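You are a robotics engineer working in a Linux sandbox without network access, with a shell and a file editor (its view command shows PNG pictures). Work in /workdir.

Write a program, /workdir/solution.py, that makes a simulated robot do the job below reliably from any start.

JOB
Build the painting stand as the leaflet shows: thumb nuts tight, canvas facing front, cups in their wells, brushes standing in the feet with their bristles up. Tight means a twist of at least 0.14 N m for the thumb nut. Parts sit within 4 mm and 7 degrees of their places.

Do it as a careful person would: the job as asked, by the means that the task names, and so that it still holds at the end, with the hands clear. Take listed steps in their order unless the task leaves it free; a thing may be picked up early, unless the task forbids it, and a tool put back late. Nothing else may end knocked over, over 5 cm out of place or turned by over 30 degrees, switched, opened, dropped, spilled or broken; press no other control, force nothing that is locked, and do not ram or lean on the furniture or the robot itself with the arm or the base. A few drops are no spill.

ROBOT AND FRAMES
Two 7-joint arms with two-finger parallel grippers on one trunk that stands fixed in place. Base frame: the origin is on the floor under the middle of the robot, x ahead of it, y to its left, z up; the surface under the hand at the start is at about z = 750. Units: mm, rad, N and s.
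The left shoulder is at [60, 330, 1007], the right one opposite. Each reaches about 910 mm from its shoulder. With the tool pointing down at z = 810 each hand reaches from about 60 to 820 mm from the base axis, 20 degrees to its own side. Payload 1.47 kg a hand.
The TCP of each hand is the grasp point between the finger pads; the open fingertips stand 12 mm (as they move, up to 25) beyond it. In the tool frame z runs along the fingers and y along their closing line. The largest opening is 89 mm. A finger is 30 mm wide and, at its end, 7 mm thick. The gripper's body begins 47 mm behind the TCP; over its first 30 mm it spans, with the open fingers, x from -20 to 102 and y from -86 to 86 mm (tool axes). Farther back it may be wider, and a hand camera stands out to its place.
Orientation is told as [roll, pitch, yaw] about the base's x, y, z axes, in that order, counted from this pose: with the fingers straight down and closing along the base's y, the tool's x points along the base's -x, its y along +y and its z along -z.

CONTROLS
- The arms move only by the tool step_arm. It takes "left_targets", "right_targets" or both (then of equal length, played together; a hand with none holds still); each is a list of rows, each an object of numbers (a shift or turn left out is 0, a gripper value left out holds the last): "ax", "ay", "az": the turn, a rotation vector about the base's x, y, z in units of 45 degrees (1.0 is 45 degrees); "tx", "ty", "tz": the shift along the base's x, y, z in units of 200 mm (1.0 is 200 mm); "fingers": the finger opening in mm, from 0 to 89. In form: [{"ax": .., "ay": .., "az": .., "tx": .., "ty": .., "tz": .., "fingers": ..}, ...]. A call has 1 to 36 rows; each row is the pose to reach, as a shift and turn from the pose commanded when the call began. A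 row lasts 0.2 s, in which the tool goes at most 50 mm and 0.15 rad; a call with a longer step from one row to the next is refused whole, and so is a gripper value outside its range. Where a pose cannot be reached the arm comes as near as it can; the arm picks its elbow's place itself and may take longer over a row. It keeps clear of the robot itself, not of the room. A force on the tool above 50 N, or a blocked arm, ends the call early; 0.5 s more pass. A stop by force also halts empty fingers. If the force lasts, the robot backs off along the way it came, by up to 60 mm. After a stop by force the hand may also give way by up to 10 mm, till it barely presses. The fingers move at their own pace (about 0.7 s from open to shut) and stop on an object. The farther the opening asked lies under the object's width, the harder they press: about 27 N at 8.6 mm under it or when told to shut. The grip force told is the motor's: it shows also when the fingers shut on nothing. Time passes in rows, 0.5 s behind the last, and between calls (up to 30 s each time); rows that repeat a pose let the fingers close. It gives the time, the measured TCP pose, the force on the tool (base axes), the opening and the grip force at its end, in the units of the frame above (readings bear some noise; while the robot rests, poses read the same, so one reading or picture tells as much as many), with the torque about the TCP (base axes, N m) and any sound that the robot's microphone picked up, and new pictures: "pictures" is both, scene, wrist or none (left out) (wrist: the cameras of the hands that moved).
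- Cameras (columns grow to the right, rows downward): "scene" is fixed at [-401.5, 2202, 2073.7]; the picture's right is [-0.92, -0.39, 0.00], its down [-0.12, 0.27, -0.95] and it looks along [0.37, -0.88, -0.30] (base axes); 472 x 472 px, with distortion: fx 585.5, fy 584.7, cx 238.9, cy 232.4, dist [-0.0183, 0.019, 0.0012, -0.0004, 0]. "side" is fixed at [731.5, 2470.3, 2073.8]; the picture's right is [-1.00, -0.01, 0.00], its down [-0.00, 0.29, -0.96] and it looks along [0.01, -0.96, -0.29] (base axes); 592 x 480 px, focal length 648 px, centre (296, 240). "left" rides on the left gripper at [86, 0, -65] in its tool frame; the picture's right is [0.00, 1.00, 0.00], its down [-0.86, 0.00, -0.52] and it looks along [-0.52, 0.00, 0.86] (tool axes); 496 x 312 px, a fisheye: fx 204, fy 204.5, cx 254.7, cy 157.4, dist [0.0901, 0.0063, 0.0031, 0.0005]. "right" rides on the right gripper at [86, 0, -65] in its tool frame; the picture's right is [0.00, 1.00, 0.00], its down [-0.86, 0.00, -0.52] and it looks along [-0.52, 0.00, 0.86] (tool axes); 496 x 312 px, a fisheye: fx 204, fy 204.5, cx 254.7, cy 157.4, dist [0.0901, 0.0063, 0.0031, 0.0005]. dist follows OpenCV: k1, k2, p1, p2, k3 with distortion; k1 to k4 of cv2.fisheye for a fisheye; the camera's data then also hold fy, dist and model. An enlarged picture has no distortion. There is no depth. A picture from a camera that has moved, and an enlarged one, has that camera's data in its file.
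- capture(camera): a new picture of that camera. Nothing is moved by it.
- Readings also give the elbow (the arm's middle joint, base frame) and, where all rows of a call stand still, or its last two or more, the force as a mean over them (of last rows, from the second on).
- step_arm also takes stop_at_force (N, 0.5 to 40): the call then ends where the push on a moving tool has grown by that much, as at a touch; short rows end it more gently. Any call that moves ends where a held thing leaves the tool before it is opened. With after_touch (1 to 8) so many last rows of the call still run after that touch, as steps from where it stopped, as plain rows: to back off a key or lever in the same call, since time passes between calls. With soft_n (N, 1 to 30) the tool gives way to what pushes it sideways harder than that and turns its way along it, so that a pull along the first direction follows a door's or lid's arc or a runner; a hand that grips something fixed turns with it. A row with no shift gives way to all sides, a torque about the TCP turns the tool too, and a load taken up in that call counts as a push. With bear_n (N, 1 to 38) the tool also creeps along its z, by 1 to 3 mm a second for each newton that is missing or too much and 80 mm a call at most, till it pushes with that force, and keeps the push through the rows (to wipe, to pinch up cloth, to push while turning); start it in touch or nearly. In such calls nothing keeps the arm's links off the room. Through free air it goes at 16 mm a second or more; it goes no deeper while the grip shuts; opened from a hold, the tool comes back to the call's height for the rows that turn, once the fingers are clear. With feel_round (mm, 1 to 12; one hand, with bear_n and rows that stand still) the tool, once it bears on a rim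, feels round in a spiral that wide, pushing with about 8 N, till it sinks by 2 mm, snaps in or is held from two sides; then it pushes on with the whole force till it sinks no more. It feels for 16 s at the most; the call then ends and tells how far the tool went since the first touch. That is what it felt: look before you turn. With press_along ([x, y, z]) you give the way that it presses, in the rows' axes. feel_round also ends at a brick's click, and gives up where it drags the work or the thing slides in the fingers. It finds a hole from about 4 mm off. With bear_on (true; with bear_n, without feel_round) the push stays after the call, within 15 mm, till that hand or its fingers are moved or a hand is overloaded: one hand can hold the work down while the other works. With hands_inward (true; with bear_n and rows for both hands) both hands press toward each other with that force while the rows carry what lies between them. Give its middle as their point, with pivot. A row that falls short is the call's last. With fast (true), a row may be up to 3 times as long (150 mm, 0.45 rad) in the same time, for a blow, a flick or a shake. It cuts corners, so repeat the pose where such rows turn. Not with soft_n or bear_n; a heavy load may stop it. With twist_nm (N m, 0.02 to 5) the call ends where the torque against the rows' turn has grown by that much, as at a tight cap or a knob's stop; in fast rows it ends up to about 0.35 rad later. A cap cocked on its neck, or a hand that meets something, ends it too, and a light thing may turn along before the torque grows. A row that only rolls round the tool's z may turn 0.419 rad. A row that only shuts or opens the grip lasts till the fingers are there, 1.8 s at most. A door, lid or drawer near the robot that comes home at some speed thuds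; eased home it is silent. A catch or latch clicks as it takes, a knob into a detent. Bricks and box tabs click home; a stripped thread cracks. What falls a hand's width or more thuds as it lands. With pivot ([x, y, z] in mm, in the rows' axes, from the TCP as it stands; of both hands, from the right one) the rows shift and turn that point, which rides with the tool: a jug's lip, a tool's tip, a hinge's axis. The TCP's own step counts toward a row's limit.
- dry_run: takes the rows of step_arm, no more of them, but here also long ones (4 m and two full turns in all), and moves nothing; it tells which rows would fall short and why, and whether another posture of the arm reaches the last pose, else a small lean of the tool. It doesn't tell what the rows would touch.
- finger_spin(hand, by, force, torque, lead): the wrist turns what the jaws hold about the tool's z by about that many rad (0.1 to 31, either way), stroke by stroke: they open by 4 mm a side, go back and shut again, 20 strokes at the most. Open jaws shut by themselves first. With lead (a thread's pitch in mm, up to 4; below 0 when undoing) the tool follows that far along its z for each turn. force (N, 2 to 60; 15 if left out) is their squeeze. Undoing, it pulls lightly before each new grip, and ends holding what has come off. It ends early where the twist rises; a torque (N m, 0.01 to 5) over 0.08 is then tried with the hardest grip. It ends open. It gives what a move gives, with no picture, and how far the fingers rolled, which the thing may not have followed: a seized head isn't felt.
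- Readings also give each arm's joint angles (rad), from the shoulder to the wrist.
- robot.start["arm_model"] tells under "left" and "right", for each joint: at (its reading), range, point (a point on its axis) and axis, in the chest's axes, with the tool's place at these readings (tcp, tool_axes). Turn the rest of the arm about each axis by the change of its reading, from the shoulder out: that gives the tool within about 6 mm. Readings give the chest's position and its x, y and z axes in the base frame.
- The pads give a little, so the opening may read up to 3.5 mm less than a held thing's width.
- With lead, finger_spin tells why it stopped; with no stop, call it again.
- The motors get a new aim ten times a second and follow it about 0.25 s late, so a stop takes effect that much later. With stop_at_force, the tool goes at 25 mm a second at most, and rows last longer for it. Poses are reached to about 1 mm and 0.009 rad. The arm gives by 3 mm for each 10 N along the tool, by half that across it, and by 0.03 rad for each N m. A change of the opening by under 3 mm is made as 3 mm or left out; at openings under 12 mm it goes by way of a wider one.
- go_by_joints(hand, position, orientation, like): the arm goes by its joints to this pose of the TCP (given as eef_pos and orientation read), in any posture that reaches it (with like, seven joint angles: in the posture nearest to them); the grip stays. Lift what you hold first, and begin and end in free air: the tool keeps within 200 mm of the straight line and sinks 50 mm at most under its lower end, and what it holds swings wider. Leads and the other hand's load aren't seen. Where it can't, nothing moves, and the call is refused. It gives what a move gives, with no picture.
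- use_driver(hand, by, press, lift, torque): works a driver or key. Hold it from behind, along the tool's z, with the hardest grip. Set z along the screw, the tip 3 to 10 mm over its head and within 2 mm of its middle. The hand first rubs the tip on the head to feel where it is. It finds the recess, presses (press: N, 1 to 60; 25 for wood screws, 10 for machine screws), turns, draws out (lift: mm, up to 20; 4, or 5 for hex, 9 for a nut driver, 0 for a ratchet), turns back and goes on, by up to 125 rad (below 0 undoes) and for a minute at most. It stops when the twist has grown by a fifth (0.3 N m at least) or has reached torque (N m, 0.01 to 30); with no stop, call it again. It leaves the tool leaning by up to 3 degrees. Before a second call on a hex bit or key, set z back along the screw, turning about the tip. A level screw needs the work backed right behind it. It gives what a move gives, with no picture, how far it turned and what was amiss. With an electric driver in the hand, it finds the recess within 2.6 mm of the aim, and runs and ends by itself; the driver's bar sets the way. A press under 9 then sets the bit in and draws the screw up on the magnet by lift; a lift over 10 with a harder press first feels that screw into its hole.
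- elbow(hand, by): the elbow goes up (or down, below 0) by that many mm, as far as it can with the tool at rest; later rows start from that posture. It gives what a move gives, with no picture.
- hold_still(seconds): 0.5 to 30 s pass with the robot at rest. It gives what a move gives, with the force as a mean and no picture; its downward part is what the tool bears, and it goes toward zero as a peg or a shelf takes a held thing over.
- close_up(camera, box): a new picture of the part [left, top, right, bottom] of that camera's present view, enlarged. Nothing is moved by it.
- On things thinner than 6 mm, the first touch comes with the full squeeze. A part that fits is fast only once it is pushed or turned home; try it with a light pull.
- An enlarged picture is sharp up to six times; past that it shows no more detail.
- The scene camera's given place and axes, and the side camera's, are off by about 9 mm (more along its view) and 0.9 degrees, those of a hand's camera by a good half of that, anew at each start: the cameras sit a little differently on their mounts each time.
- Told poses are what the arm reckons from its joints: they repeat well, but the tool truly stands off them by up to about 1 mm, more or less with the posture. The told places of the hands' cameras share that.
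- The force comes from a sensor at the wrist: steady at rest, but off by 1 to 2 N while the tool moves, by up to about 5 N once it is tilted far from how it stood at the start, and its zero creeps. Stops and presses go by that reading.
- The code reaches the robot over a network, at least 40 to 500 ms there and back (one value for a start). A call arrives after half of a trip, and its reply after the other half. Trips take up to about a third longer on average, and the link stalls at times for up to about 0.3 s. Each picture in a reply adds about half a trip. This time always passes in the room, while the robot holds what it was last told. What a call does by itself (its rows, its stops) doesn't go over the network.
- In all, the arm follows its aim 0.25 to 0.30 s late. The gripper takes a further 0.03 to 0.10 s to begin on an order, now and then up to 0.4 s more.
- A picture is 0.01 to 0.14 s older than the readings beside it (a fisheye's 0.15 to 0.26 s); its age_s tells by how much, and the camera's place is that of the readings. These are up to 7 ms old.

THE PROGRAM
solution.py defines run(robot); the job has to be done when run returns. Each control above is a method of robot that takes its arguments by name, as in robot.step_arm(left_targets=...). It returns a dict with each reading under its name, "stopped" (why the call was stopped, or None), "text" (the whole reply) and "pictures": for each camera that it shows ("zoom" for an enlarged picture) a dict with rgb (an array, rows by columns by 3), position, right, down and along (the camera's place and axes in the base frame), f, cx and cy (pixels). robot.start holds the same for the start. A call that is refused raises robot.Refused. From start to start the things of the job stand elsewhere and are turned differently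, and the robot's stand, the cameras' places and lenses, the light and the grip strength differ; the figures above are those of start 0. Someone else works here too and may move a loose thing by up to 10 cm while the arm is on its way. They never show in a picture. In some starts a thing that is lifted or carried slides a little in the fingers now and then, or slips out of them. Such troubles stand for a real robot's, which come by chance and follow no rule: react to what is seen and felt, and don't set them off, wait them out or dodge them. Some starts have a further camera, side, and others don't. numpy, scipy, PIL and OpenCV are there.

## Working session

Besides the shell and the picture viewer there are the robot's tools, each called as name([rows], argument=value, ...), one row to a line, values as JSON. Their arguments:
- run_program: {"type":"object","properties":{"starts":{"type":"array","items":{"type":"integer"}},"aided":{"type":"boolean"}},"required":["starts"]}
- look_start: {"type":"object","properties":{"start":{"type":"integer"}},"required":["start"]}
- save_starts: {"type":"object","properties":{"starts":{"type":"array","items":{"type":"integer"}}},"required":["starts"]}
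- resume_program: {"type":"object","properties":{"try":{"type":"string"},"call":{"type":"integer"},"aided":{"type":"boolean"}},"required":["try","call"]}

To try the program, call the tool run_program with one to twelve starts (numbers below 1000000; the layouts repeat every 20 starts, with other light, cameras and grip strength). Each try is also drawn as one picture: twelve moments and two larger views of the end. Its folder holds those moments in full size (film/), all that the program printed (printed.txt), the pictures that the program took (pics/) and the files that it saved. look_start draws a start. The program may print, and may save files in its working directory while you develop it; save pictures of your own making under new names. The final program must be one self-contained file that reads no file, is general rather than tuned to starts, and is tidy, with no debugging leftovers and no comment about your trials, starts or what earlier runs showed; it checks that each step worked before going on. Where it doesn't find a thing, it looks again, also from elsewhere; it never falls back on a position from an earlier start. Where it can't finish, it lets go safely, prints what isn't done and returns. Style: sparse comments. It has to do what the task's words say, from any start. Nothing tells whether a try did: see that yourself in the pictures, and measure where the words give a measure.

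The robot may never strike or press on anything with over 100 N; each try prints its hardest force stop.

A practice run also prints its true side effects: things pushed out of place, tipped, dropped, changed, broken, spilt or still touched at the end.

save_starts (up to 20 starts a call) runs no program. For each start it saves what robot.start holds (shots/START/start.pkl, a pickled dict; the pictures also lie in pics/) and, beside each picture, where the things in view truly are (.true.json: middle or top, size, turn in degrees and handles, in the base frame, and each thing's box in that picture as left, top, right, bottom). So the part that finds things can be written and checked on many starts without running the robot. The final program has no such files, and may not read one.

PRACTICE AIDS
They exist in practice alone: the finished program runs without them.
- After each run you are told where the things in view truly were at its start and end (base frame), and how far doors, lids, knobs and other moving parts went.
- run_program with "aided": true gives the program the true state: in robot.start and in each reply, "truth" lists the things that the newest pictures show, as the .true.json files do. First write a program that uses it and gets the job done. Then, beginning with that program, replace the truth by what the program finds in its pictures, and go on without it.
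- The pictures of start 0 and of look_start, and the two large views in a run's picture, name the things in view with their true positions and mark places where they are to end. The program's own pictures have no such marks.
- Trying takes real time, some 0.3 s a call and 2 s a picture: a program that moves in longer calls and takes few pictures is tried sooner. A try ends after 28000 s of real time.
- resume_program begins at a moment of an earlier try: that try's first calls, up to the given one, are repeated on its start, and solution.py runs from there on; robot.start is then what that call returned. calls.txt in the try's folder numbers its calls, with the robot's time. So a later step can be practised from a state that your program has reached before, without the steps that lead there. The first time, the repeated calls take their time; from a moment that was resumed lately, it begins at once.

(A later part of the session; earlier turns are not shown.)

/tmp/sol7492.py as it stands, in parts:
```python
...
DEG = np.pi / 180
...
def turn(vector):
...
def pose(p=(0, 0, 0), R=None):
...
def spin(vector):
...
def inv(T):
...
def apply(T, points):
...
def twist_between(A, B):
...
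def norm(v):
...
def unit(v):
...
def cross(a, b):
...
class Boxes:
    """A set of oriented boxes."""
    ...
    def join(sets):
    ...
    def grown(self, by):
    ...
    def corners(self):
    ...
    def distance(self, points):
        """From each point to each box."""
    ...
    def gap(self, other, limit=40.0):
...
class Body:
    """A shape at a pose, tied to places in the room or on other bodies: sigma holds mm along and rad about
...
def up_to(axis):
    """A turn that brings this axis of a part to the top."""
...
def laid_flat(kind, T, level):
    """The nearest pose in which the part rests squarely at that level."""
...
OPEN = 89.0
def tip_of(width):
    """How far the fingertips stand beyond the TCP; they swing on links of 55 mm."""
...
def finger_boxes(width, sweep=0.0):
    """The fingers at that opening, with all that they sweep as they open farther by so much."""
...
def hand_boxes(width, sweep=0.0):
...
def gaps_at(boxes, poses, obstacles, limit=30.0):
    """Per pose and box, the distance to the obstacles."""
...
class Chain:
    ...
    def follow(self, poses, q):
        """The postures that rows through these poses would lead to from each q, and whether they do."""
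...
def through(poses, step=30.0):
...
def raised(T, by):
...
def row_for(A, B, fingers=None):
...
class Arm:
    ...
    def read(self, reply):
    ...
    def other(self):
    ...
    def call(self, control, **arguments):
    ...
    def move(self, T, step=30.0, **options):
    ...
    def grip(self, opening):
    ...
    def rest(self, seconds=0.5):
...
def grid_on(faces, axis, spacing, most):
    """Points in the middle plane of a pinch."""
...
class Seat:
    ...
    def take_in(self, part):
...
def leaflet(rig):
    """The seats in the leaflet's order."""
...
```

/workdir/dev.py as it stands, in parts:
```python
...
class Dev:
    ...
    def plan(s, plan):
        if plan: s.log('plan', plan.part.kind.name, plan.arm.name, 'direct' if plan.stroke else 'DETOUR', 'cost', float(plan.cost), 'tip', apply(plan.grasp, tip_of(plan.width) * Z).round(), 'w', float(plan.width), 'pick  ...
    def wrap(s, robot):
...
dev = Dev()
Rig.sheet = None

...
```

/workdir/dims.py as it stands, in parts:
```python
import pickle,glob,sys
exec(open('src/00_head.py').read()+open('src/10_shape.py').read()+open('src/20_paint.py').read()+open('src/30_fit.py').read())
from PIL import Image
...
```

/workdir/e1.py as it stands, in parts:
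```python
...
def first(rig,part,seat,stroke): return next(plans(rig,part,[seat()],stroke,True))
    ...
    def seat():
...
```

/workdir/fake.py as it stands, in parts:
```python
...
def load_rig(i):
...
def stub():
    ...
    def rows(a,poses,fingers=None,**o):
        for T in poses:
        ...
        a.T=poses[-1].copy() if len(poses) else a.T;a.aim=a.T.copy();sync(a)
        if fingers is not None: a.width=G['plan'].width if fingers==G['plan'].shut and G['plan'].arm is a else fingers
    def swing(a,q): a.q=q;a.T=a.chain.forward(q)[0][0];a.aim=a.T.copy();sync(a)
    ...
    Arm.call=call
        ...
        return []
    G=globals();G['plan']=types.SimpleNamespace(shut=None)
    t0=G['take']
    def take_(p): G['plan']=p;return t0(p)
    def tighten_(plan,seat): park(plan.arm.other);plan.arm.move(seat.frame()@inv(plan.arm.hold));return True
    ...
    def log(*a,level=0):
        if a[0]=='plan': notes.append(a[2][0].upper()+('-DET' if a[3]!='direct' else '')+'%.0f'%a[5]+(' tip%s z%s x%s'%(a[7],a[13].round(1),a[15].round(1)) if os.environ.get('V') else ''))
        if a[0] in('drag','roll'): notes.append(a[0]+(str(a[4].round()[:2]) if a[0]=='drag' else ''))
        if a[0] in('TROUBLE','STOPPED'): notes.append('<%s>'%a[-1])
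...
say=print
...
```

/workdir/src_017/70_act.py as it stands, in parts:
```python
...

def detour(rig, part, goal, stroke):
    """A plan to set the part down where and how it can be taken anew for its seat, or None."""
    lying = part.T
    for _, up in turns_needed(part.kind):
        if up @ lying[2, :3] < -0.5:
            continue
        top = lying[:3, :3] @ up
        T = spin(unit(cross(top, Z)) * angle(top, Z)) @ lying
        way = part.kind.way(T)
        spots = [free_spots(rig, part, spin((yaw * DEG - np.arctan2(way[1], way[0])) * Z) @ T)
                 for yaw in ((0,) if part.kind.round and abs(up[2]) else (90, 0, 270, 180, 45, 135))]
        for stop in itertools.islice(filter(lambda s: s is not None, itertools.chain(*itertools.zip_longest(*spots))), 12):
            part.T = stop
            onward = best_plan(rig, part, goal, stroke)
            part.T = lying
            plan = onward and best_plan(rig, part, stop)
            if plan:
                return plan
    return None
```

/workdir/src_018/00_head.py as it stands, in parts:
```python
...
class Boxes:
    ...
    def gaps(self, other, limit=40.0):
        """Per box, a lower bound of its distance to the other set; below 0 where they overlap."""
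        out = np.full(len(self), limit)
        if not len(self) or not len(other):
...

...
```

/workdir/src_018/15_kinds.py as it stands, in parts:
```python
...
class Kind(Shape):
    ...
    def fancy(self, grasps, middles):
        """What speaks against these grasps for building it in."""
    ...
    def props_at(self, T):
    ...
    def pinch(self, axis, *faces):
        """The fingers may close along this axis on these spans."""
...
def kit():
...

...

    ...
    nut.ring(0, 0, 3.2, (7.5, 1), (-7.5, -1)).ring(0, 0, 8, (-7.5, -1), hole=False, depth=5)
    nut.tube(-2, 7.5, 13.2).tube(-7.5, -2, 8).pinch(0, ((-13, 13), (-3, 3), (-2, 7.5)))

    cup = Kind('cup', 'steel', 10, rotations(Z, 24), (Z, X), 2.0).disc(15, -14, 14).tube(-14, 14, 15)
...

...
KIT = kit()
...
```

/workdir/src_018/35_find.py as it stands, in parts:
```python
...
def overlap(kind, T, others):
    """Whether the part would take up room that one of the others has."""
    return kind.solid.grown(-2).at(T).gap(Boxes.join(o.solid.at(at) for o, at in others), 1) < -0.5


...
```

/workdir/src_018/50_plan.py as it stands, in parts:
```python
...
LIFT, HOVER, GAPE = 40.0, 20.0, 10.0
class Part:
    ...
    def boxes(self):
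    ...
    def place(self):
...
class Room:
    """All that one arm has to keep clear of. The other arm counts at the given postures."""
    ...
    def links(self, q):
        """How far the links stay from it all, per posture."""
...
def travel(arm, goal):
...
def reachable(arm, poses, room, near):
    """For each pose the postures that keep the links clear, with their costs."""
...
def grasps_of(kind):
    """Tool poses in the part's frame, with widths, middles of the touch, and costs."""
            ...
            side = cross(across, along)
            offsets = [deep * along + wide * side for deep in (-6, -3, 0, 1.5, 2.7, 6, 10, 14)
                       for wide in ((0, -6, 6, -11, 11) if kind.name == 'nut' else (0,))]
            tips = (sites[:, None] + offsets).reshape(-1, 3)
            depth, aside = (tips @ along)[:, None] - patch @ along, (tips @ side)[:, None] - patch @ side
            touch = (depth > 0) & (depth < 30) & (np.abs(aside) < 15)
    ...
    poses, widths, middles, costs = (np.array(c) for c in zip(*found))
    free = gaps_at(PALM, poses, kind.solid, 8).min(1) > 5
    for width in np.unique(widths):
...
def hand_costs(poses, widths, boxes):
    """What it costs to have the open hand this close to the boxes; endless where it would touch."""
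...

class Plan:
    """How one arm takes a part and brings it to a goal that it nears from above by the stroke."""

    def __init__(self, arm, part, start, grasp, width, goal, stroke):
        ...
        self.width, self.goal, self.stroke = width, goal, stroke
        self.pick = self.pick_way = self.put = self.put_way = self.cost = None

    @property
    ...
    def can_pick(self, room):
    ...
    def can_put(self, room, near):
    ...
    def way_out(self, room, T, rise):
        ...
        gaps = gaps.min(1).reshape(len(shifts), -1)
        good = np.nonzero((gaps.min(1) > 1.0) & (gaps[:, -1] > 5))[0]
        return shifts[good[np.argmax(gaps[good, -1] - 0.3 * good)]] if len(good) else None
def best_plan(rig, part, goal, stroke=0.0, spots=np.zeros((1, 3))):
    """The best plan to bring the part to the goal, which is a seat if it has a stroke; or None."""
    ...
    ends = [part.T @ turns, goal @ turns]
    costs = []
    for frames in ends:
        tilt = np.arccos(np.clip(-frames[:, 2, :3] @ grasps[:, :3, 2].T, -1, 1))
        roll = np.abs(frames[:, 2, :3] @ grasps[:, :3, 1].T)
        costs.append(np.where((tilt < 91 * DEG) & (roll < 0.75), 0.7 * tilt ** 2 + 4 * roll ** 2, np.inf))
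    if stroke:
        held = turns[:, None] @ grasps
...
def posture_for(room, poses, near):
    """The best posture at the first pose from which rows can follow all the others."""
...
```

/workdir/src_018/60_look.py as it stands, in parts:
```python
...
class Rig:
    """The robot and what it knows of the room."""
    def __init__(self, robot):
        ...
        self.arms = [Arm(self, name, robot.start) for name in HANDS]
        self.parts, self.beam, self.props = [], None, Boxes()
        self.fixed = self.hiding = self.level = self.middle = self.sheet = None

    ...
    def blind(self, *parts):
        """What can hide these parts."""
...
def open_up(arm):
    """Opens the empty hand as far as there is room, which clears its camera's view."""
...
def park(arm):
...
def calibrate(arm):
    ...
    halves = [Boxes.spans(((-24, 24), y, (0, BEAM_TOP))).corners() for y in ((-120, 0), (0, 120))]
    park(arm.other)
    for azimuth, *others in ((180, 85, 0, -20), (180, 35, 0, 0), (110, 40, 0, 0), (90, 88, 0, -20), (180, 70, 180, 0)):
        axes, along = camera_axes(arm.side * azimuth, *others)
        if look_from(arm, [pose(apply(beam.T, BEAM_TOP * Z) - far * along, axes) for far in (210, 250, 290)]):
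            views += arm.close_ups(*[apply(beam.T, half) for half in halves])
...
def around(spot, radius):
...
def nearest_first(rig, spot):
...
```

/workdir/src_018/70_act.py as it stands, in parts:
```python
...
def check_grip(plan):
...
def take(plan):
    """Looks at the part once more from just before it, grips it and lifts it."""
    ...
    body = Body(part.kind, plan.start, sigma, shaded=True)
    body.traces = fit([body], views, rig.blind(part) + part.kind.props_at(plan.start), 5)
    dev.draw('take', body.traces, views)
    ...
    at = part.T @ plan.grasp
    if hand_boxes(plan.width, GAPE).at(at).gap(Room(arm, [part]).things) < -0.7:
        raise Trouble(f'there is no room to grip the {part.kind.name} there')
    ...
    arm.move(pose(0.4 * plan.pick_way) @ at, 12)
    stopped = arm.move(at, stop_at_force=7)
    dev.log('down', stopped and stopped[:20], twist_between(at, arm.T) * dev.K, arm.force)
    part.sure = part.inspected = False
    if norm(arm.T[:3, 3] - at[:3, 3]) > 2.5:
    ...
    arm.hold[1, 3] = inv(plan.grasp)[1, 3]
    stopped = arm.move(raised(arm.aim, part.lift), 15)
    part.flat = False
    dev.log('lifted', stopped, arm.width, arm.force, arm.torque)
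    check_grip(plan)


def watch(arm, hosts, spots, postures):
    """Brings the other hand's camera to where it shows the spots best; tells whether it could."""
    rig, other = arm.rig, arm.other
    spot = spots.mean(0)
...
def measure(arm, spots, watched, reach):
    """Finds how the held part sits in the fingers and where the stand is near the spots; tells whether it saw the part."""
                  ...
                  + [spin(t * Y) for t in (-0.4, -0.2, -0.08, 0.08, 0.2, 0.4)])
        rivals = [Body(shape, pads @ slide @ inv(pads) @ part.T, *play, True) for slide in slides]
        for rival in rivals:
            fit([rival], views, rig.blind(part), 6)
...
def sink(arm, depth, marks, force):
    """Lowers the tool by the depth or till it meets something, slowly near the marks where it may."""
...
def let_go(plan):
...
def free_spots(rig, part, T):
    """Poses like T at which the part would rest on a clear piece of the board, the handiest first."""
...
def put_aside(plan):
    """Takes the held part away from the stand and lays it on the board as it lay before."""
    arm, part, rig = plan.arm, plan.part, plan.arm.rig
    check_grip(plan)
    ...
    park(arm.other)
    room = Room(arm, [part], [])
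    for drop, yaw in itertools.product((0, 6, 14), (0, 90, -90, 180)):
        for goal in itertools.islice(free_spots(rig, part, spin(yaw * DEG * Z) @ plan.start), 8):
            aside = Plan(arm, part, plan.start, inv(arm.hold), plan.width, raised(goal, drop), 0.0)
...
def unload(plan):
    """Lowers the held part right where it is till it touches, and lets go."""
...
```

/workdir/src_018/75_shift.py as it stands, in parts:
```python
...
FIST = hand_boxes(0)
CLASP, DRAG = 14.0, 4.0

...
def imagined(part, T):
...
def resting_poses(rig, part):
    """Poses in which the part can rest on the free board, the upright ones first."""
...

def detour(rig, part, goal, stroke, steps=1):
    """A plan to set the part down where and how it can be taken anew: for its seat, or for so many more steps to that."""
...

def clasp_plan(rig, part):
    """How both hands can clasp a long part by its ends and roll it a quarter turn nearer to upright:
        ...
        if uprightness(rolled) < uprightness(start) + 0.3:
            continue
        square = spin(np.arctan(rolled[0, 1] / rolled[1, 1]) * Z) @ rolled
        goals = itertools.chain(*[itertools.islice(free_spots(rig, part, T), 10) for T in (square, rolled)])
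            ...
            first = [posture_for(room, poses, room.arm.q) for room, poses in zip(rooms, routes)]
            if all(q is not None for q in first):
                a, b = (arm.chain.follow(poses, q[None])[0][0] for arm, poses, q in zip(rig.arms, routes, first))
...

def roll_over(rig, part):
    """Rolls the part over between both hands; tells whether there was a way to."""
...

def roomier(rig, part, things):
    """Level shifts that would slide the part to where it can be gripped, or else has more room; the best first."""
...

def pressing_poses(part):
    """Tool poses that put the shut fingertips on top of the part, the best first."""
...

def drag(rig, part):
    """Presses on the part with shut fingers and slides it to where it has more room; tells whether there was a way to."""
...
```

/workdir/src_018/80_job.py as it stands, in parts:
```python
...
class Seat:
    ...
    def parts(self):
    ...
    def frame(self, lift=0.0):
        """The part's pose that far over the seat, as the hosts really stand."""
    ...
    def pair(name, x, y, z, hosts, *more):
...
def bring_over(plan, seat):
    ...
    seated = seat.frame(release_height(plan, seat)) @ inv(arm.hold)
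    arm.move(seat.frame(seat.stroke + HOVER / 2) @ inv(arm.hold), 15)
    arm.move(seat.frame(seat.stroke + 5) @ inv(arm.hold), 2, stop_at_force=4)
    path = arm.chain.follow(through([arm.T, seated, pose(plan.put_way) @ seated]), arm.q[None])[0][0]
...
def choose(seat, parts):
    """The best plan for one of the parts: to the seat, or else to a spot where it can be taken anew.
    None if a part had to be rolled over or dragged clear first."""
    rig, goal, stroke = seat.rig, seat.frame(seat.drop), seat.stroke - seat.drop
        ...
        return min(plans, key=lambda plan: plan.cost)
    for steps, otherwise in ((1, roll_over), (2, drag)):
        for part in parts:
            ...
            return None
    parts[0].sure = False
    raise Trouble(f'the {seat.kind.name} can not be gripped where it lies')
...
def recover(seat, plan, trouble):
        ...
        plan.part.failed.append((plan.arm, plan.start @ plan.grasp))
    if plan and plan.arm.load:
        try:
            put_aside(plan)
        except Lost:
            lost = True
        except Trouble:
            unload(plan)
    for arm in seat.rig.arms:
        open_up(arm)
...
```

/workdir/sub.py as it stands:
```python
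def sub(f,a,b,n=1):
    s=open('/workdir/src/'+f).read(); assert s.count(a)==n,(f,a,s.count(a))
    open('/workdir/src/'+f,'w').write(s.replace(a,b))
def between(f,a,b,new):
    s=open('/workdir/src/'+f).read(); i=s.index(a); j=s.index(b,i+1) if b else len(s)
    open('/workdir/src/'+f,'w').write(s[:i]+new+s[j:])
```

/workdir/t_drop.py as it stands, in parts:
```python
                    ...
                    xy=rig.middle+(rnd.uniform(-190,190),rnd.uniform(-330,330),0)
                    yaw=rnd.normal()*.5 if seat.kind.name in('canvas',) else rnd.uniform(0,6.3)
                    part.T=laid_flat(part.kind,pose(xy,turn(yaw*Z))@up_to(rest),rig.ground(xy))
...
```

View /workdir/v/a.png

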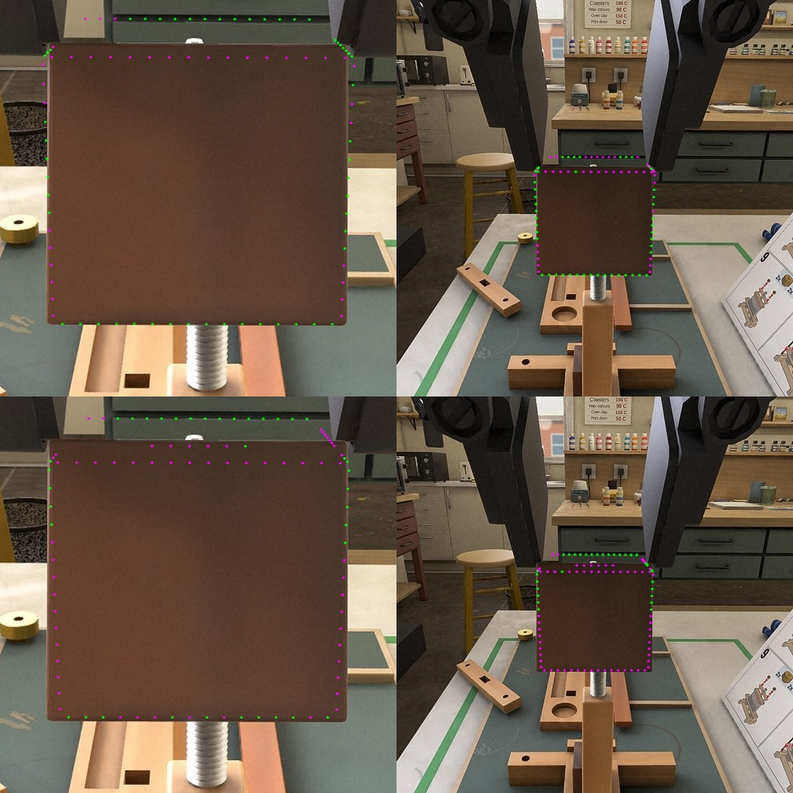

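```bash
cd /workdir; cat > /tmp/e.py <<'EOF'
from sub import *
# larger slides
sub('70_act.py', '''        rivals = [Body(shape, pads @ slide @ inv(pads) @ part.T, *play, True) for slide in slides]
''', '''        poses = [pads @ slide @ inv(pads) @ part.T for slide in slides] + [raised(part.T, -far) for far in (14, 20)]
        rivals = [Body(shape, T, *play, True) for T in poses]
''')
sub('80_job.py', '''    arm.move(seat.frame(seat.stroke + HOVER / 2) @ inv(arm.hold), 15)
''', '''    arm.move(seat.frame(seat.stroke + HOVER / 2) @ inv(arm.hold), 15, stop_at_force=6)
    check_grip(plan)
''')
# nut collar
sub('15_kinds.py', '''.pinch(0, ((-13, 13), (-3, 3), (-2, 7.5)))
''', '''
    nut.pinch(0, ((-13, 13), (-3, 3), (-2, 7.5))).pinch(0, ((-8, 8), (-1, 1), (-7.5, -2)))
''')
sub('50_plan.py', '''            offsets = [deep * along + wide * side for deep in (-6, -3, 0, 1.5, 2.7, 6, 10, 14)
                       for wide in ((0, -6, 6, -11, 11) if kind.name == 'nut' else (0,))]
            tips = (sites[:, None] + offsets).reshape(-1, 3)
''', '''            tips = (sites[:, None] + np.outer((-6, -3, 0, 0.9, 1.5, 2.7, 6, 10, 14), along)).reshape(-1, 3)
''')
sub('50_plan.py', '''        self.pick = self.pick_way = self.put = self.put_way = self.cost = None
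''', '''        self.pick = self.pick_way = self.put = self.put_way = self.cost = self.giver = None
''')
sub('50_plan.py', '''    costs = []
    for frames in ends:
        tilt = np.arccos(np.clip(-frames[:, 2, :3] @ grasps[:, :3, 2].T, -1, 1))
        roll = np.abs(frames[:, 2, :3] @ grasps[:, :3, 1].T)
        costs.append(np.where((tilt < 91 * DEG) & (roll < 0.75), 0.7 * tilt ** 2 + 4 * roll ** 2, np.inf))
''', '''    costs = [leaning(frames, grasps) for frames in ends]
''')
sub('50_plan.py', '''class Plan:
    """How one arm takes a part and brings it to a goal that it nears from above by the stroke."""
''', '''def leaning(frames, grasps):
    """Per pose of the part and per grasp, what the hand's lean costs."""
    tilt = np.arccos(np.clip(-frames[:, 2, :3] @ grasps[:, :3, 2].T, -1, 1))
    roll = np.abs(frames[:, 2, :3] @ grasps[:, :3, 1].T)
    return np.where((tilt < 91 * DEG) & (roll < 0.75), 0.7 * tilt ** 2 + 4 * roll ** 2, np.inf)


class Plan:
    """How one arm takes a part and brings it to a goal that it nears from above by the stroke.
    With a giver, the other arm's plan, it takes the part from that arm."""
''')
sub('70_act.py', '''    park(arm.other)
    travel(arm, plan.pick)
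    open_up(arm)
''', '''    if plan.giver:
        take(plan.giver)
        travel(arm.other, plan.giver.put)
        check_grip(plan.giver)
        part.inspected = measure(arm.other, part.place[None], False, 5)
        plan.start = part.T
    else:
        park(arm.other)
    travel(arm, plan.pick)
    open_up(arm)
    other_hand = hand_boxes(arm.other.width).at(arm.other.T)
''')
sub('70_act.py', '''rig.blind(part) + part.kind.props_at(plan.start), 5)''', '''rig.blind(part) + other_hand + part.kind.props_at(plan.start), 5)''')
sub('70_act.py', '''.gap(Room(arm, [part]).things) < -0.7:''', '''.gap(Room(arm, [part]).things + other_hand) < -0.7:''')
sub('70_act.py', '''    stopped = arm.move(raised(arm.aim, part.lift), 15)
    part.flat = False
    dev.log('lifted', stopped, arm.width, arm.force, arm.torque)
''', '''    part.flat = False
    if plan.giver:
        let_go(plan.giver)
        park(arm.other)
    else:
        arm.move(raised(arm.aim, part.lift), 15)
    dev.log('lifted', arm.width, arm.force, arm.torque)
''')
sub('70_act.py', '''    stopped = arm.move(at, stop_at_force=7)
    dev.log('down', stopped and stopped[:20], twist_between(at, arm.T) * dev.K, arm.force)
''', '''    arm.move(at, stop_at_force=7)
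    dev.log('down', 'stopped' if 'stopped in' in dev.text else None, twist_between(at, arm.T) * dev.K, arm.force)
''')
sub('70_act.py', '''    """Takes the held part away from the stand and lays it on the board as it lay before."""
''', '''    """Takes the held part away from the stand and lays it on the board."""
''')
sub('70_act.py', '''    room = Room(arm, [part], [])
    for drop, yaw''', '''    room, like = Room(arm, [part], []), plan.goal if plan.giver else plan.start
    for drop, yaw''')
sub('70_act.py', '''spin(yaw * DEG * Z) @ plan.start), 8)''', '''spin(yaw * DEG * Z) @ like), 8)''')

between('75_shift.py', 'def detour(', 'def clasp_plan(', '''def detour(rig, part, goal, stroke):
    """A plan to set the part down where and how it can be taken anew for its seat; or None."""
    for stop in resting_poses(rig, part):
        with imagined(part, stop):
            onward = best_plan(rig, part, goal, stroke)
        if onward and (plan := best_plan(rig, part, stop)):
            return plan
    return None


def free_grasps(part, T, lifts, things, fancy):
    """A varied choice of the grasps for which there is room with the part at T, the best first: poses, widths, costs."""
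    grasps, widths, middles, base = grasps_of(part.kind)
    turns = np.array(part.kind.turns[::max(len(part.kind.turns) // 4, 1)])
    held = turns[:, None] @ grasps
    costs = (base + leaning(T @ turns, grasps) + fancy(held, middles @ turns[:, :3, :3].transpose(0, 2, 1))).ravel()
    held, widths = held.reshape(-1, 4, 4), np.tile(widths, len(turns))
    for lift in lifts:
        k = np.nonzero(costs < 20)[0]
        costs[k] += hand_costs(raised(T @ held[k], lift), widths[k], things) / len(lifts)
    k = np.argsort(costs)[:(costs < 20).sum()]
    depths = (held[k, :3, 3] * held[k, :3, 2]).sum(1)
    keys = np.c_[held[k, :3, :3].reshape(-1, 9) / 0.5, held[k, :3, 3] / 25, depths / 2.5].round()
    k = k[np.sort(np.unique(keys, axis=0, return_index=True)[1])[:300]]
    return held[k], widths[k], costs[k]


def can_meet(giver, plan, rooms):
    """Finds a pose in the air at which the part can change hands; tells whether there is one."""
    rig, both = plan.arm.rig, (giver, plan)
    apart = apply(giver.grasp, -120 * Z) - apply(plan.grasp, -120 * Z)
    across = spin(-giver.arm.side * 90 * DEG * X) @ up_to(unit(apart))
    places = np.array([pose((x, 0, rig.middle[2] + z), turn(t * DEG * Y)) @ across
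                       for x, z in ((rig.middle[0] - 40, 380), (420, 340)) for t in range(0, 360, 45)])
    costs = sum(reachable(p.arm, places @ p.grasp, rooms[p.arm], p.arm.q)[1].min(1) for p in both)
    for T in places[np.argsort(costs)[:min(np.isfinite(costs).sum(), 4)]]:
        giver.goal = plan.start = T
        giver.put_way, plan.pick_way = (-45 * (T @ p.grasp)[:3, 2] for p in both)
        giver.put = posture_for(rooms[giver.arm], [T @ giver.grasp, pose(giver.put_way) @ T @ giver.grasp], giver.pick)
        plan.pick = posture_for(rooms[plan.arm], [pose(plan.pick_way) @ T @ plan.grasp, T @ plan.grasp], plan.put)
        if giver.put is not None and plan.pick is not None:
            body = Boxes.join([plan.part.kind.solid] + [hand_boxes(OPEN).at(p.grasp) for p in both]).at(T)
            if body.gap(rooms[plan.arm].things) > 20 and Room(plan.arm, [plan.part], [giver.put]).links(plan.pick[None])[0] > 12:
                return True
    return False


def handover(rig, part, goal, stroke):
    """A plan in which one hand picks the part up and passes it to the other for its seat; or None."""
    rooms = {arm: Room(arm, [part], []) for arm in rig.arms}
    things = rooms[rig.arms[0]].things
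    picks, widths, costs = free_grasps(part, part.T, (0, LIFT), things, lambda *_: 0)
    puts = free_grasps(part, goal, np.linspace(0, stroke, int(stroke / 45) + 2), things, part.kind.fancy)
    pairs = []
    for grasp, width, cost in zip(*puts) if len(picks) else ():
        taker = Boxes.join(hand_boxes(width, GAPE).at(grasp @ pose(-back * Z)) for back in (0, 15, 30, 45))
        total = cost + costs + hand_costs(picks, widths, taker.grown(0.8))
        pairs += [(total[k], picks[k], widths[k], grasp, width) for k in np.argsort(total)[:3] if np.isfinite(total[k])]
    for (cost, *pair), arm in itertools.product(sorted(pairs, key=lambda p: p[0])[:40], nearest_first(rig, part.place)):
        giver = Plan(arm, part, part.T, *pair[:2], None, 0.0)
        plan = Plan(arm.other, part, None, *pair[2:], goal, stroke)
        if giver.can_pick(rooms[arm]) and plan.can_put(rooms[plan.arm], plan.arm.q) and can_meet(giver, plan, rooms):
            plan.giver, plan.cost = giver, cost
            return plan
    return None


''')
between('75_shift.py', 'def pressing_poses(', 'def drag(', '''def fist_turns(way):
    """Turns of the shut hand, upright ones first, each with the lowest spot of its fingertips."""
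    for tilt, bearing, yaw in itertools.product((0, 20, 40), range(0, 360, 45), (90, 270, 0, 180)):
        if tilt or not bearing:
            R = turn(tilt * DEG * turn(bearing * DEG * Z) @ way) @ turn(yaw * DEG * Z) @ np.c_[way, cross(-Z, way), -Z]
            ends = FIST[[0, 1]].corners() @ R.T
            yield R, ends[ends[:, 2] < ends[:, 2].min() + 0.5].mean(0)


def on_top(rig, part, shift):
    """Tool poses that put the shut fingertips on top of the part."""
    way = part.kind.way(part.T) * np.ptp(part.boxes.corners() @ part.kind.way(part.T))
    for offset in (0, 0.25, -0.25, 0.42, -0.42) if norm(way) > 60 else (0,):
        spots = part.place + offset * way + np.arange(80, -40, -0.5)[:, None] * Z
        for spot in spots[part.boxes.distance(spots).min(1) < 1.5][:1]:
            yield from (pose(spot - tip, R) for R, tip in fist_turns(unit(way)))


def behind(rig, part, shift):
    """Tool poses that put the shut fingertips on the ground just behind the part."""
    spots = part.place - np.arange(170, 0, -3)[:, None] * unit(shift)
    spots[:, 2] = [max(map(rig.ground, around(spot, 12))) + 1.5 for spot in spots]
    for R, tip in fist_turns(unit(shift)):
        poses = np.array([pose(spot - tip, R) for spot in spots])
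        near = gaps_at(FIST, poses, part.boxes, 4).min(1) < 3
        if near.any() and not near[0]:
            yield poses[near.argmax() - 1]


''')
s = open('src/75_shift.py').read()
s = s[:s.index('def drag(')] + '''def slide(rig, part):
    """Slides the part with shut fingers to where it has more room; tells whether there was a way to.
    Pushing it from behind and drawing it along from on top take turns."""
    rooms = [Room(arm, [part], []) for arm in nearest_first(rig, part.place)]
    things, least = rooms[0].things, np.where(np.arange(len(FIST)) < 4, 1.5, 5)
    rig.slides += 1
    for shift in roomier(rig, part, things):
        for touches in (behind, on_top) if rig.slides % 2 else (on_top, behind):
            free = np.array(list(touches(rig, part, shift))).reshape(-1, 4, 4)
            stroke = shift + 5 * unit(shift) * (touches is behind)
            for step in [LIFT * Z, stroke + LIFT * Z, *np.linspace(0 * Z, stroke, 6)]:
                free = free[(gaps_at(FIST, pose(step) @ free, things, 6) > least).all(1)]
            for at, room in itertools.product(free[:16], rooms):
                arm = room.arm
                q = posture_for(room, [raised(at, LIFT), at, pose(stroke) @ at, pose(stroke + LIFT * Z) @ at], arm.q)
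                if q is not None:
                    dev.log('drag', part.kind.name, arm.name, part.place, shift, at[:3, 2], touches.__name__)
                    rub(arm, q, stroke)
                    part.T = pose(shift) @ part.T
                    part.sure = part.flat = False
                    return True
    return False


def rub(arm, q, stroke):
    """Comes down from that posture with shut fingers till they touch, and leads them lightly along the stroke."""
    park(arm.other)
    arm.grip(0)
    travel(arm, q)
    arm.rest()
    zero = arm.force
    sink(arm, LIFT + 8, [LIFT - 10, LIFT - 4, LIFT + 3], 2.5)
    dev.log('touched', arm.T[:3, 3], arm.force - zero)
    arm.rows([arm.aim] * 2 + between(arm.aim, pose(stroke) @ arm.aim, 4), bear_n=max(DRAG + zero[2], 1), press_along=[0, 0, -1])
    dev.log('dragged', arm.T[:3, 3], arm.force - zero)
    arm.move(pose(LIFT * Z - 2 * unit(stroke)) @ arm.aim, 15)
    open_up(arm)
'''
open('src/75_shift.py', 'w').write(s)
sub('60_look.py', '''        self.parts, self.beam, self.props = [], None, Boxes()
''', '''        self.parts, self.beam, self.props, self.slides = [], None, Boxes(), 0
''')
between('80_job.py', '    for steps, otherwise in', '    parts[0].sure = False', '''    liftable = [part for part in parts if best_plan(rig, part, part.T)]
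    for way, part in itertools.product((detour, handover), liftable):
        if plan := way(rig, part, goal, stroke):
            return plan
    for part in liftable:
        for stop in itertools.islice(free_spots(rig, part, part.T), 4):
            if norm(stop[:3, 3] - part.place) > 40 and (plan := best_plan(rig, part, stop)):
                return plan
    if any(way(rig, part) for way, part in itertools.product((roll_over, slide), parts)):
        return None
''')
sub('80_job.py', '''    None if a part had to be rolled over or dragged clear first."""''', '''    None if a part had to be rolled over or slid clear first."""''')
sub('80_job.py', '''    if plan and plan.arm.load:
        try:
            put_aside(plan)
        except Lost:
            lost = True
        except Trouble:
            unload(plan)
''', '''    for holder in filter(None, (plan, plan and plan.giver)):
        try:
            if holder.arm.load:
                put_aside(holder)
                lost = False
        except Lost:
            lost = True
        except Trouble:
            unload(holder)
''')
sub('dev.py'.replace('dev.py', '../dev.py'), "Rig.sheet = None", "Rig.sheet = None; Rig.slides = 0; Plan.giver = None")
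sub('../dev.py', "'direct' if plan.stroke else 'DETOUR'", "'HAND' if plan.giver else 'direct' if plan.stroke else 'DETOUR'")
sub('../fake.py', "('-DET' if a[3]!='direct' else '')", "('-'+a[3][:3] if a[3]!='direct' else '')")
sub('../fake.py', "str(a[4].round()[:2]) if", "str(a[4].round()[:2])+a[6] if")
sub('../fake.py', "G['plan'].width if fingers==G['plan'].shut and G['plan'].arm is a else fingers", "([p.width for p in G['plans'] if p.arm is a and p.shut==fingers]+[fingers])[0]")
sub('../fake.py', "G['plan']=types.SimpleNamespace(shut=None)", "G['plans']=[]")
sub('../fake.py', "G['plan']=p;return t0(p)", "G['plans']=[p]+G['plans'][:1];return t0(p)")
EOF
PYTHONPATH=. python3 /tmp/e.py; (R=1 timeout 560 python3 t_drop.py 0 2 nut cup > /tmp/f1.txt 2>&1 &) ; R=1 timeout 560 python3 t_drop.py 3 2 foot ledge clamp > /tmp/f2.txt 2>&1; cat /tmp/f1.txt /tmp/f2.txt
```

```text
0 nut [0, 0, -1] [52, -152] 15 FAIL R-DET3 R-DET3 R-DET3 R-DET3 R-DET3 R-DET3 <the right nut could not be built in: it lies too awkwardly> 25s
0 nut [0, 0, -1] [-184, 207] 329 FAIL R-DET3 R-DET3 R-DET3 R-DET3 R-DET3 R-DET3 <the right nut could not be built in: it lies too awkwardly> 24s
0 nut [1, 0, 0] [41, 151] 196 OK L-DET3 R-DET2 L-DET7 R3 12s
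0 nut [1, 0, 0] [165, 208] 1 OK L-DET3 L-DET7 R3 5s
0 cup [1, 0, 0] [-76, -51] 10 OK L-DET5 R3 5s
0 cup [1, 0, 0] [84, 17] 112 OK drag[-13. -22.]on_top L-DET4 R5 13s
0 cup [0, 0, -1] [-5, 257] 337 OK R-DET3 R5 17s
0 cup [0, 0, -1] [-54, 47] 116 OK R-DET3 R5 16s
3 foot [0, 1, 0] [-8, -225] 265 OK R-DET5 R5 14s
3 foot [0, 1, 0] [180, -133] 113 OK R-DET5 R8 15s
3 foot [0, -1, 0] [-48, -270] 238 OK L-DET4 R5 14s
3 foot [0, -1, 0] [-50, -274] 70 OK L-DET3 R5 14s
3 foot [0, 0, -1] [160, 42] 269 OK R-DET3 R5 14s
3 foot [0, 0, -1] [64, -62] 96 OK R-DET3 R5 14s
3 ledge [0, 0, -1] [-173, -243] 181 OK drag[-45.  78.]on_top L-HAN6 15s
3 ledge [0, 0, -1] [-73, 257] 9 OK R-HAN6 8s
3 clamp [0, 0, -1] [-54, 264] 340 OK R-HAN3 13s
3 clamp [0, 0, -1] [-63, 221] 13 OK R-HAN3 11s
```

```bash
cd /workdir; cat > /tmp/e.py <<'EOF'
from sub import *
sub('50_plan.py', '''            tips = (sites[:, None] + np.outer((-6, -3, 0, 0.9, 1.5, 2.7, 6, 10, 14), along)).reshape(-1, 3)
''', '''            offsets = [deep * along + wide * side for deep in (-6, -3, 0, 0.9, 1.5, 2.7, 6, 10, 14)
                       for wide in ((0, -6, 6, -11, 11) if width == 26 and kind.round else (0,))]
            tips = (sites[:, None] + offsets).reshape(-1, 3)
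''')
EOF
PYTHONPATH=. python3 /tmp/e.py; cat > t_p.py <<'EOF'
exec(open('fake.py').read().split("if __name__")[0])
rig=load_rig(0);stub()
for seat in leaflet(rig):
    part=[p for p in rig.parts if p.kind is seat.kind and not p.built][0]
    if seat.kind.name=='nut': break
    part.T=seat.frame();seat.take_in(part)
kind=part.kind
part.T=laid_flat(kind,pose(rig.middle+(-50,280,0))@up_to(-Z),rig.middle[2])
things=Room(rig.arms[0],[part],[]).things
g,w,m,c=grasps_of(kind);say(len(g),(w==16).sum())
picks=free_grasps(part, part.T, (0, LIFT), things, lambda *_: 0)
puts=free_grasps(part, seat.frame(), (0,6), things, kind.fancy)
for S in picks,puts:
    say(len(S[0]))
    for g,w,c in list(zip(*S))[:400]:
        if abs(g[2,2])>0.99: say(apply(g,tip_of(w)*Z),g[:3,2],g[:3,1],w,c)
EOF
python3 t_p.py | head -70
```

```text
2662 0
24
[0.   0.   5.45] [0. 0. 1.] [-1.  0.  0.] 26.0 2.5031887667442247
[0.   0.   5.45] [0. 0. 1.] [1. 0. 0.] 26.0 2.5031887667442247
[ 0.   -0.    5.45] [ 0. -0.  1.] [0. 1. 0.] 26.0 2.5031887671034623
[ 0.   -0.    5.45] [ 0. -0.  1.] [-0. -1.  0.] 26.0 2.5031887671034623
[0.   0.   2.75] [-0. -0.  1.] [-1.  0.  0.] 26.0 3.0786539630545784
[0.   0.   2.75] [-0. -0.  1.] [ 1. -0.  0.] 26.0 3.0786539630545784
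[0.   0.   2.75] [-0.  0.  1.] [-0. -1.  0.] 26.0 3.0786539630545784
[0.   0.   2.75] [-0.  0.  1.] [0. 1. 0.] 26.0 3.0786539630545784
16
[ 0.   -0.   -7.25] [ 0. -0. -1.] [-0. -1.  0.] 26.0 1.8824137229357405
[ 0.   -0.   -7.25] [ 0. -0. -1.] [0. 1. 0.] 26.0 1.8824137229357405
[ 0.    0.   -7.25] [ 0.  0. -1.] [-1.  0.  0.] 26.0 1.8824137229357425
[ 0.    0.   -7.25] [ 0.  0. -1.] [ 1. -0.  0.] 26.0 1.8824137229357425
[-0.    0.   -3.25] [-0.  0. -1.] [-0. -1.  0.] 26.0 2.016791347596636
[-0.    0.   -3.25] [-0.  0. -1.] [0. 1. 0.] 26.0 2.016791347596636
[ 0.    0.   -3.25] [ 0.  0. -1.] [ 1. -0.  0.] 26.0 2.016791347596636
[ 0.    0.   -3.25] [ 0.  0. -1.] [-1.  0.  0.] 26.0 2.016791347596636
[0.   0.   0.05] [ 0.  0. -1.] [ 1. -0.  0.] 26.0 2.7698956663369527
[-0.    0.    0.05] [-0.  0. -1.] [0. 1. 0.] 26.0 2.7698956663369527
[ 0.   -0.    0.05] [ 0. -0. -1.] [-1.  0.  0.] 26.0 2.7698956663369527
[-0.    0.    0.05] [-0.  0. -1.] [-0. -1.  0.] 26.0 2.7698956663369527
[-0.    0.    1.85] [-0.  0. -1.] [0. 1. 0.] 26.0 3.376006155402627
[-0.    0.    1.85] [-0.  0. -1.] [-0. -1.  0.] 26.0 3.376006155402627
[0.   0.   1.85] [ 0.  0. -1.] [ 1. -0.  0.] 26.0 3.376006155402627
[ 0.   -0.    1.85] [ 0. -0. -1.] [-1.  0.  0.] 26.0 3.376006155402627
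```

```bash
cd /workdir; sed -i 's/.pinch(0, ((-8, 8), (-1, 1), (-7.5, -2)))/.pinch(0, ((-8, 8), (-3, 3), (-7.5, -2)))/' src/15_kinds.py; python3 t_p.py | head -8;  (R=1 timeout 500 python3 t_drop.py 0 3 nut > /tmp/f1.txt 2>&1 &) ; timeout 500 python3 t_drop.py 3 3 canvas > /tmp/f2.txt 2>&1; sleep 30; cat /tmp/f1.txt /tmp/f2.txt
```

```text
2662 0
24
[0.   0.   5.45] [0. 0. 1.] [-1.  0.  0.] 26.0 2.5031887667442247
[0.   0.   5.45] [0. 0. 1.] [1. 0. 0.] 26.0 2.5031887667442247
[ 0.   -0.    5.45] [ 0. -0.  1.] [0. 1. 0.] 26.0 2.5031887671034623
[ 0.   -0.    5.45] [ 0. -0.  1.] [-0. -1.  0.] 26.0 2.5031887671034623
[0.   0.   2.75] [-0. -0.  1.] [-1.  0.  0.] 26.0 3.0786539630545784
[0.   0.   2.75] [-0. -0.  1.] [ 1. -0.  0.] 26.0 3.0786539630545784
0 nut [0, 0, -1] [52, -152] 15 FAIL R-DET3 R-DET3 R-DET3 R-DET3 R-DET3 R-DET3 <the right nut could not be built in: it lies too awkwardly> 32s
0 nut [0, 0, -1] [-184, 207] 329 FAIL R-DET3 R-DET3 R-DET3 R-DET3 R-DET3 R-DET3 <the right nut could not be built in: it lies too awkwardly> 31s
0 nut [0, 0, -1] [41, 151] 196 FAIL L-DET3 R-DET3 R-DET3 R-DET3 R-DET3 R-DET3 <the right nut could not be built in: it lies too awkwardly> 33s
0 nut [1, 0, 0] [165, 208] 1 OK L-DET3 L-DET6 R3 7s
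0 nut [1, 0, 0] [-123, 240] 195 OK L-DET6 R3 6s
0 nut [1, 0, 0] [-76, -51] 10 OK L-DET3 L-DET6 R3 7s
3 canvas [1, 0, 0] [-74, 248] -4 FAIL drag[-135.  -36.]behind drag[ -0. -90.]on_top drag[-18. -18.]behind <the canvas can not be gripped where it lies> <the canvas can not be gripped where it lies> 150s
3 canvas [1, 0, 0] [-61, 256] 20 FAIL <the canvas can not be gripped where it lies> <the canvas can not be gripped where it lies> 63s
3 canvas [1, 0, 0] [-69, 324] 13 FAIL <the canvas can not be gripped where it lies> <the canvas can not be gripped where it lies> 70s
```

```bash
cd /workdir; grep -n "nut.pinch\|nut.tube" src/15_kinds.py; cat > t_p.py <<'EOF'
exec(open('fake.py').read().split("if __name__")[0])
kind=KIT['nut'];say(kind.pinches[1][1].half, grid_on(kind.pinches[1][1],0,10,24))
T=pose(np.array([0,0,-3.85])-tip_of(16)*Z)
say(gaps_at(finger_boxes(22)[:4],T[None],kind.solid,3),kind.solid.centre[:,2],kind.solid.half[:,2])
rig=load_rig(3);stub()
for seat in leaflet(rig):
    part=[p for p in rig.parts if p.kind is seat.kind and not p.built][0]
    if seat.kind.name=='canvas': break
    part.T=seat.frame();seat.take_in(part)
src=open('src/75_shift.py').read();a=src.index('def clasp_plan');b=src.index('def roll_over')
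src=src[a:b].replace("                continue\n            routes","                C[(len(path)>30,gaps_at(load, np.array([start]), things, 2).min()<1,gaps_at(load, np.array([goal]), things, 2).min()<1,gaps_at(load, np.array(path), things, 2).min()<1,gaps_at(kind.solid, np.array(path[1:-1]), things, 5).min() < 4)]+=1;continue\n            routes").replace("            if all(q is not None","            C[tuple(q is None for q in first)]+=1\n            if all(q is not None")
exec(src)
import collections
for xy in ((-69,280),(-40,-250)):
  for up in (X,-X):
    C=collections.Counter()
    part.T=laid_flat(part.kind,pose(rig.middle+(*xy,0))@up_to(up),rig.middle[2])
    t=time.process_time();say(xy,up,clasp_plan(rig,part) is not None,time.process_time()-t,part.boxes.gap(Room(rig.arms[0],[part],[]).things[5:]))
    for k,v in C.items(): say([bool(x) for x in k],v)
say(rig.middle,[(p.kind.name,(p.place-rig.middle).round()[:2]) for p in rig.parts if not p.built])
EOF
python3 t_p.py
```

```text
105:    nut.tube(-2, 7.5, 13.2).tube(-7.5, -2, 8)
106:    nut.pinch(0, ((-13, 13), (-3, 3), (-2, 7.5))).pinch(0, ((-8, 8), (-3, 3), (-7.5, -2)))
[[8.   3.   2.75]] [[ 0.    0.   -4.75]]
[[1. 1. 3. 3.]] [ 2.75  2.75  2.75  2.75  2.75  2.75 -4.75 -4.75 -4.75 -4.75 -4.75 -4.75] [4.75 4.75 4.75 4.75 4.75 4.75 2.75 2.75 2.75 2.75 2.75 2.75]
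(-69, 280) [1. 0. 0.] False 7.7475972099999995 23.366054305102438
[False, True, True, True, False] 70
[False, False, True, True, False] 90
[False, True, False, False, False] 60
[False, True] 30
[True, True] 6
[False, True, True, True, True] 62
[False, False, True, True, True] 66
[False, True, False, True, True] 34
[False, False, False, True, True] 30
[False, True, False, True, False] 14
[False, False, False, True, False] 18
(-69, 280) [-1. -0. -0.] False 3.1037627380000004 23.366034723210916
[False, True, False, True, False] 194
[False, True, False, False, False] 118
[False, True, True, True, True] 96
[False, True, False, True, True] 72
(-40, -250) [1. 0. 0.] False 6.585236817 2.8973183719693285
[False, True, True, True, False] 68
[False, False, True, True, False] 60
[False, True, False, True, False] 4
[False, False, False, True, False] 12
[False, True, False, False, False] 24
[True, True] 12
[True, False] 12
[False, True, True, True, True] 64
[False, False, True, True, True] 96
[False, True, False, True, True] 58
[False, False, False, True, True] 48
[False, True, False, False, True] 22
(-40, -250) [-1. -0. -0.] False 3.3195044749999987 2.897305504904761
[False, True, False, True, False] 138
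[False, True, True, True, False] 48
[False, True, False, False, False] 6
[False, True, False, True, True] 240
[False, True, True, True, True] 48
[524.02  70.63 762.18] [('clamp', array([  50., -250.])), ('canvas', array([ -40., -250.])), ('mast', array([ 36., 290.])), ('rail', array([-170.,  318.])), ('brush', array([-112.,   -0.])), ('brush', array([113.,   0.])), ('nut', array([-116., -311.])), ('cup', array([  27., -385.])), ('cup', array([  97., -384.])), ('washer', array([-105., -175.])), ('nut', array([-104.,  448.])), ('washer', array([-103., -232.]))]
```

```bash
cd /workdir; cat > /tmp/e.py <<'EOF'
from sub import *
sub('00_head.py', "out = np.full(len(self), limit)", "out = np.full(len(self), float(limit))")
sub('50_plan.py', "kind.solid, 8).min(1) > 5", "kind.solid, 8).min(1) > 6")
sub('50_plan.py', "(gaps.min(1) > 1.0) & (gaps[:, -1] > 5)", "(gaps.min(1) > 1.6) & (gaps[:, -1] > 5.5)")
sub('35_find.py', "others), 1) < -0.5", "others), 1) < -1")
sub('50_plan.py', "np.where((tilt < 91 * DEG) & (roll < 0.75), 0.7 * tilt ** 2 + 4 * roll ** 2, np.inf)", "np.where((tilt < 91 * DEG) & (roll < 0.98), 0.7 * tilt ** 2 + 4 * roll ** 2 + 3 * (roll > 0.75), np.inf)")
between('75_shift.py', 'def clasp_plan(', 'def roomier(', '''def clasps(part, axis, rolled):
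    """Pairs of tool poses, in the part's frame, with shut fingers at its two ends along the axis, the left one first.
    They lean one way as it lies and the other way once it is rolled."""
    for share, deep, cameras in itertools.product((0.5, 0.35, 0.65), (3, -1), ((1, 1), (1, -1), (-1, 1))):
        along = unit(cross(axis, cross(axis, (1 - share) * part.T[2, :3] + share * rolled[2, :3])))
        yield [pose(out * (part.kind.high + 15.5) + (deep - tip_of(0)) * along,
                    np.c_[camera * out, cross(along, camera * out), along]) for out, camera in zip((axis, -axis), cameras)]


def clasp_plan(rig, part):
    """How both hands can clasp a canvas that lies flat, too wide for one hand, and roll it up on edge:
    its path, its axis, and for each arm the grasp and the first posture. Or None."""
    kind, start = part.kind, part.T
    if kind.name != 'canvas' or abs(start[2, 0]) < 0.9:
        return None
    rooms = [Room(arm, [part], []) for arm in rig.arms]
    things = rooms[0].things
    ways = [(axis, laid_flat(kind, start @ spin(roll * DEG * axis), rig.middle[2]))
            for axis in (Y, -Y, Z, -Z) for roll in (90, -90) if start[1, :3] @ axis > 0.4]
    for axis, rolled in sorted(ways, key=lambda way: -way[1][2, 2]):
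        square = spin(np.arctan2(*(rolled[:2, :3] @ axis)) * Z) @ rolled
        goals = sorted((T for like in (square, rolled) for T in itertools.islice(free_spots(rig, part, like), 12)),
                       key=lambda T: norm(T[:3, 3] - start[:3, 3]))
        for grasps in clasps(part, axis, rolled):
            hands = Boxes.join(FIST.grown((6, 0, 0)).at(grasp) for grasp in grasps)
            if hands.at(start).gap(things) < 1 or any(
                    posture_for(room, [raised(start @ grasp, LIFT), start @ grasp], room.arm.q) is None
                    for room, grasp in zip(rooms, grasps)):
                continue
            paths = (through([start, raised(start, lift), raised(goal, lift), raised(goal, 0.5)])
                     for goal in goals if hands.at(goal).gap(things) > 3 for lift in (70, 130))
            clear = (path for path in paths if len(path) < 31
                     and gaps_at(hands + kind.solid, np.array(path[1:-1]), things, 5).min() > 4)
            for path in itertools.islice(clear, 4):
                routes = [[T @ grasp for T in (raised(start, LIFT), start, *path, raised(path[-1], 2 * LIFT))] for grasp in grasps]
                first = [posture_for(room, poses, room.arm.q) for room, poses in zip(rooms, routes)]
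                if all(q is not None for q in first):
                    a, b = (arm.chain.follow(poses, q[None])[0][0] for arm, poses, q in zip(rig.arms, routes, first))
                    if all(Room(rig.arms[0], [part], [q]).links(p[None])[0] > 8 for p, q in zip(a[::3], b[::3])):
                        return path, axis, grasps, first
    return None


def roll_over(rig, part):
    """Rolls the part up between both hands; tells whether there was a way to."""
    plan = clasp_plan(rig, part)
    if plan is None:
        return False
    path, axis, grasps, first = plan
    dev.log('roll', part.kind.name, part.place, path[-1][:3, 3], axis, grasps[0][:3, 2], [g[:3, 0] for g in grasps])
    for arm in rig.arms:
        park(arm)
    for arm, q in zip(rig.arms, first):
        arm.grip(0)
        travel(arm, q)
    part.sure = part.flat = False
    for arm, grasp in zip(rig.arms, grasps):
        beside = part.T @ pose(5 * arm.side * axis) @ grasp
        arm.move(raised(beside, 20))
        arm.move(beside, stop_at_force=6)
    right = rig.arms[1]
    rows = [row_for(part.T, T) for T in [part.T] * 6 + path]
    right.call('step_arm', left_targets=rows, right_targets=rows, pivot=(part.place - right.T[:3, 3]).tolist(),
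               bear_n=CLASP, hands_inward=True)
    dev.log('rolled', *[twist_between(path[-1] @ g, a.T) * dev.K for a, g in zip(rig.arms, grasps)], *[a.force for a in rig.arms])
    part.T = right.T @ inv(grasps[1])
    right.call('step_arm', **{f'{arm.name}_targets': [row_for(part.T, part.T @ pose(far * arm.side * axis)) for far in (2, 4, 7, 10)]
                              for arm in rig.arms})
    for arm in rig.arms:
        arm.aim = arm.T.copy()
        arm.move(raised(arm.aim, 2 * LIFT))
        open_up(arm)
    return True


''')
sub('75_shift.py', 'CLASP, DRAG = 14.0, 4.0', 'CLASP, DRAG = 11.0, 4.0')
sub('../t_drop.py', "yaw=rnd.normal()*.5 if seat.kind.name in('canvas',) else rnd.uniform(0,6.3)", "yaw=rnd.uniform(0,6.3)\n                    if seat.kind.name=='canvas': xy=rig.middle+(rnd.uniform(-100,150),rnd.uniform(-330,-50),0);yaw=rnd.normal()*.5")
EOF
PYTHONPATH=. python3 /tmp/e.py;  (R=1 timeout 500 python3 t_drop.py 0 3 nut > /tmp/f1.txt 2>&1 &) ; timeout 540 python3 t_drop.py 3 3 canvas > /tmp/f2.txt 2>&1; cat /tmp/f1.txt /tmp/f2.txt
```

```text
0 nut [0, 0, -1] [52, -152] 15 OK L-HAN7 5s
0 nut [0, 0, -1] [-184, 207] 329 OK R-HAN7 5s
0 nut [0, 0, -1] [41, 151] 196 OK R-HAN8 4s
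0 nut [1, 0, 0] [165, 208] 1 OK L-DET3 L-DET6 R3 7s
0 nut [1, 0, 0] [-123, 240] 195 OK L-DET6 R3 5s
0 nut [1, 0, 0] [-76, -51] 10 OK L-DET3 L-DET6 R3 7s
3 canvas [1, 0, 0] [-39, -245] -3 FAIL <the canvas can not be gripped where it lies> <the canvas can not be gripped where it lies> 31s
3 canvas [1, 0, 0] [-29, -278] 1 FAIL <the canvas can not be gripped where it lies> <the canvas can not be gripped where it lies> 27s
3 canvas [1, 0, 0] [-41, -251] 1 FAIL <the canvas can not be gripped where it lies> <the canvas can not be gripped where it lies> 42s
3 canvas [-1, 0, 0] [-36, -302] -4 FAIL drag[ 0. 50.]on_top <the canvas can not be gripped where it lies> <the canvas can not be gripped where it lies> 74s
3 canvas [-1, 0, 0] [-30, -211] -4 FAIL drag[ -6. -24.]on_top drag[ -0. -25.]behind <the canvas can not be gripped where it lies> <the canvas can not be gripped where it lies> 50s
3 canvas [-1, 0, 0] [-29, -267] -1 FAIL <the canvas can not be gripped where it lies> <the canvas can not be gripped where it lies> 52s
```

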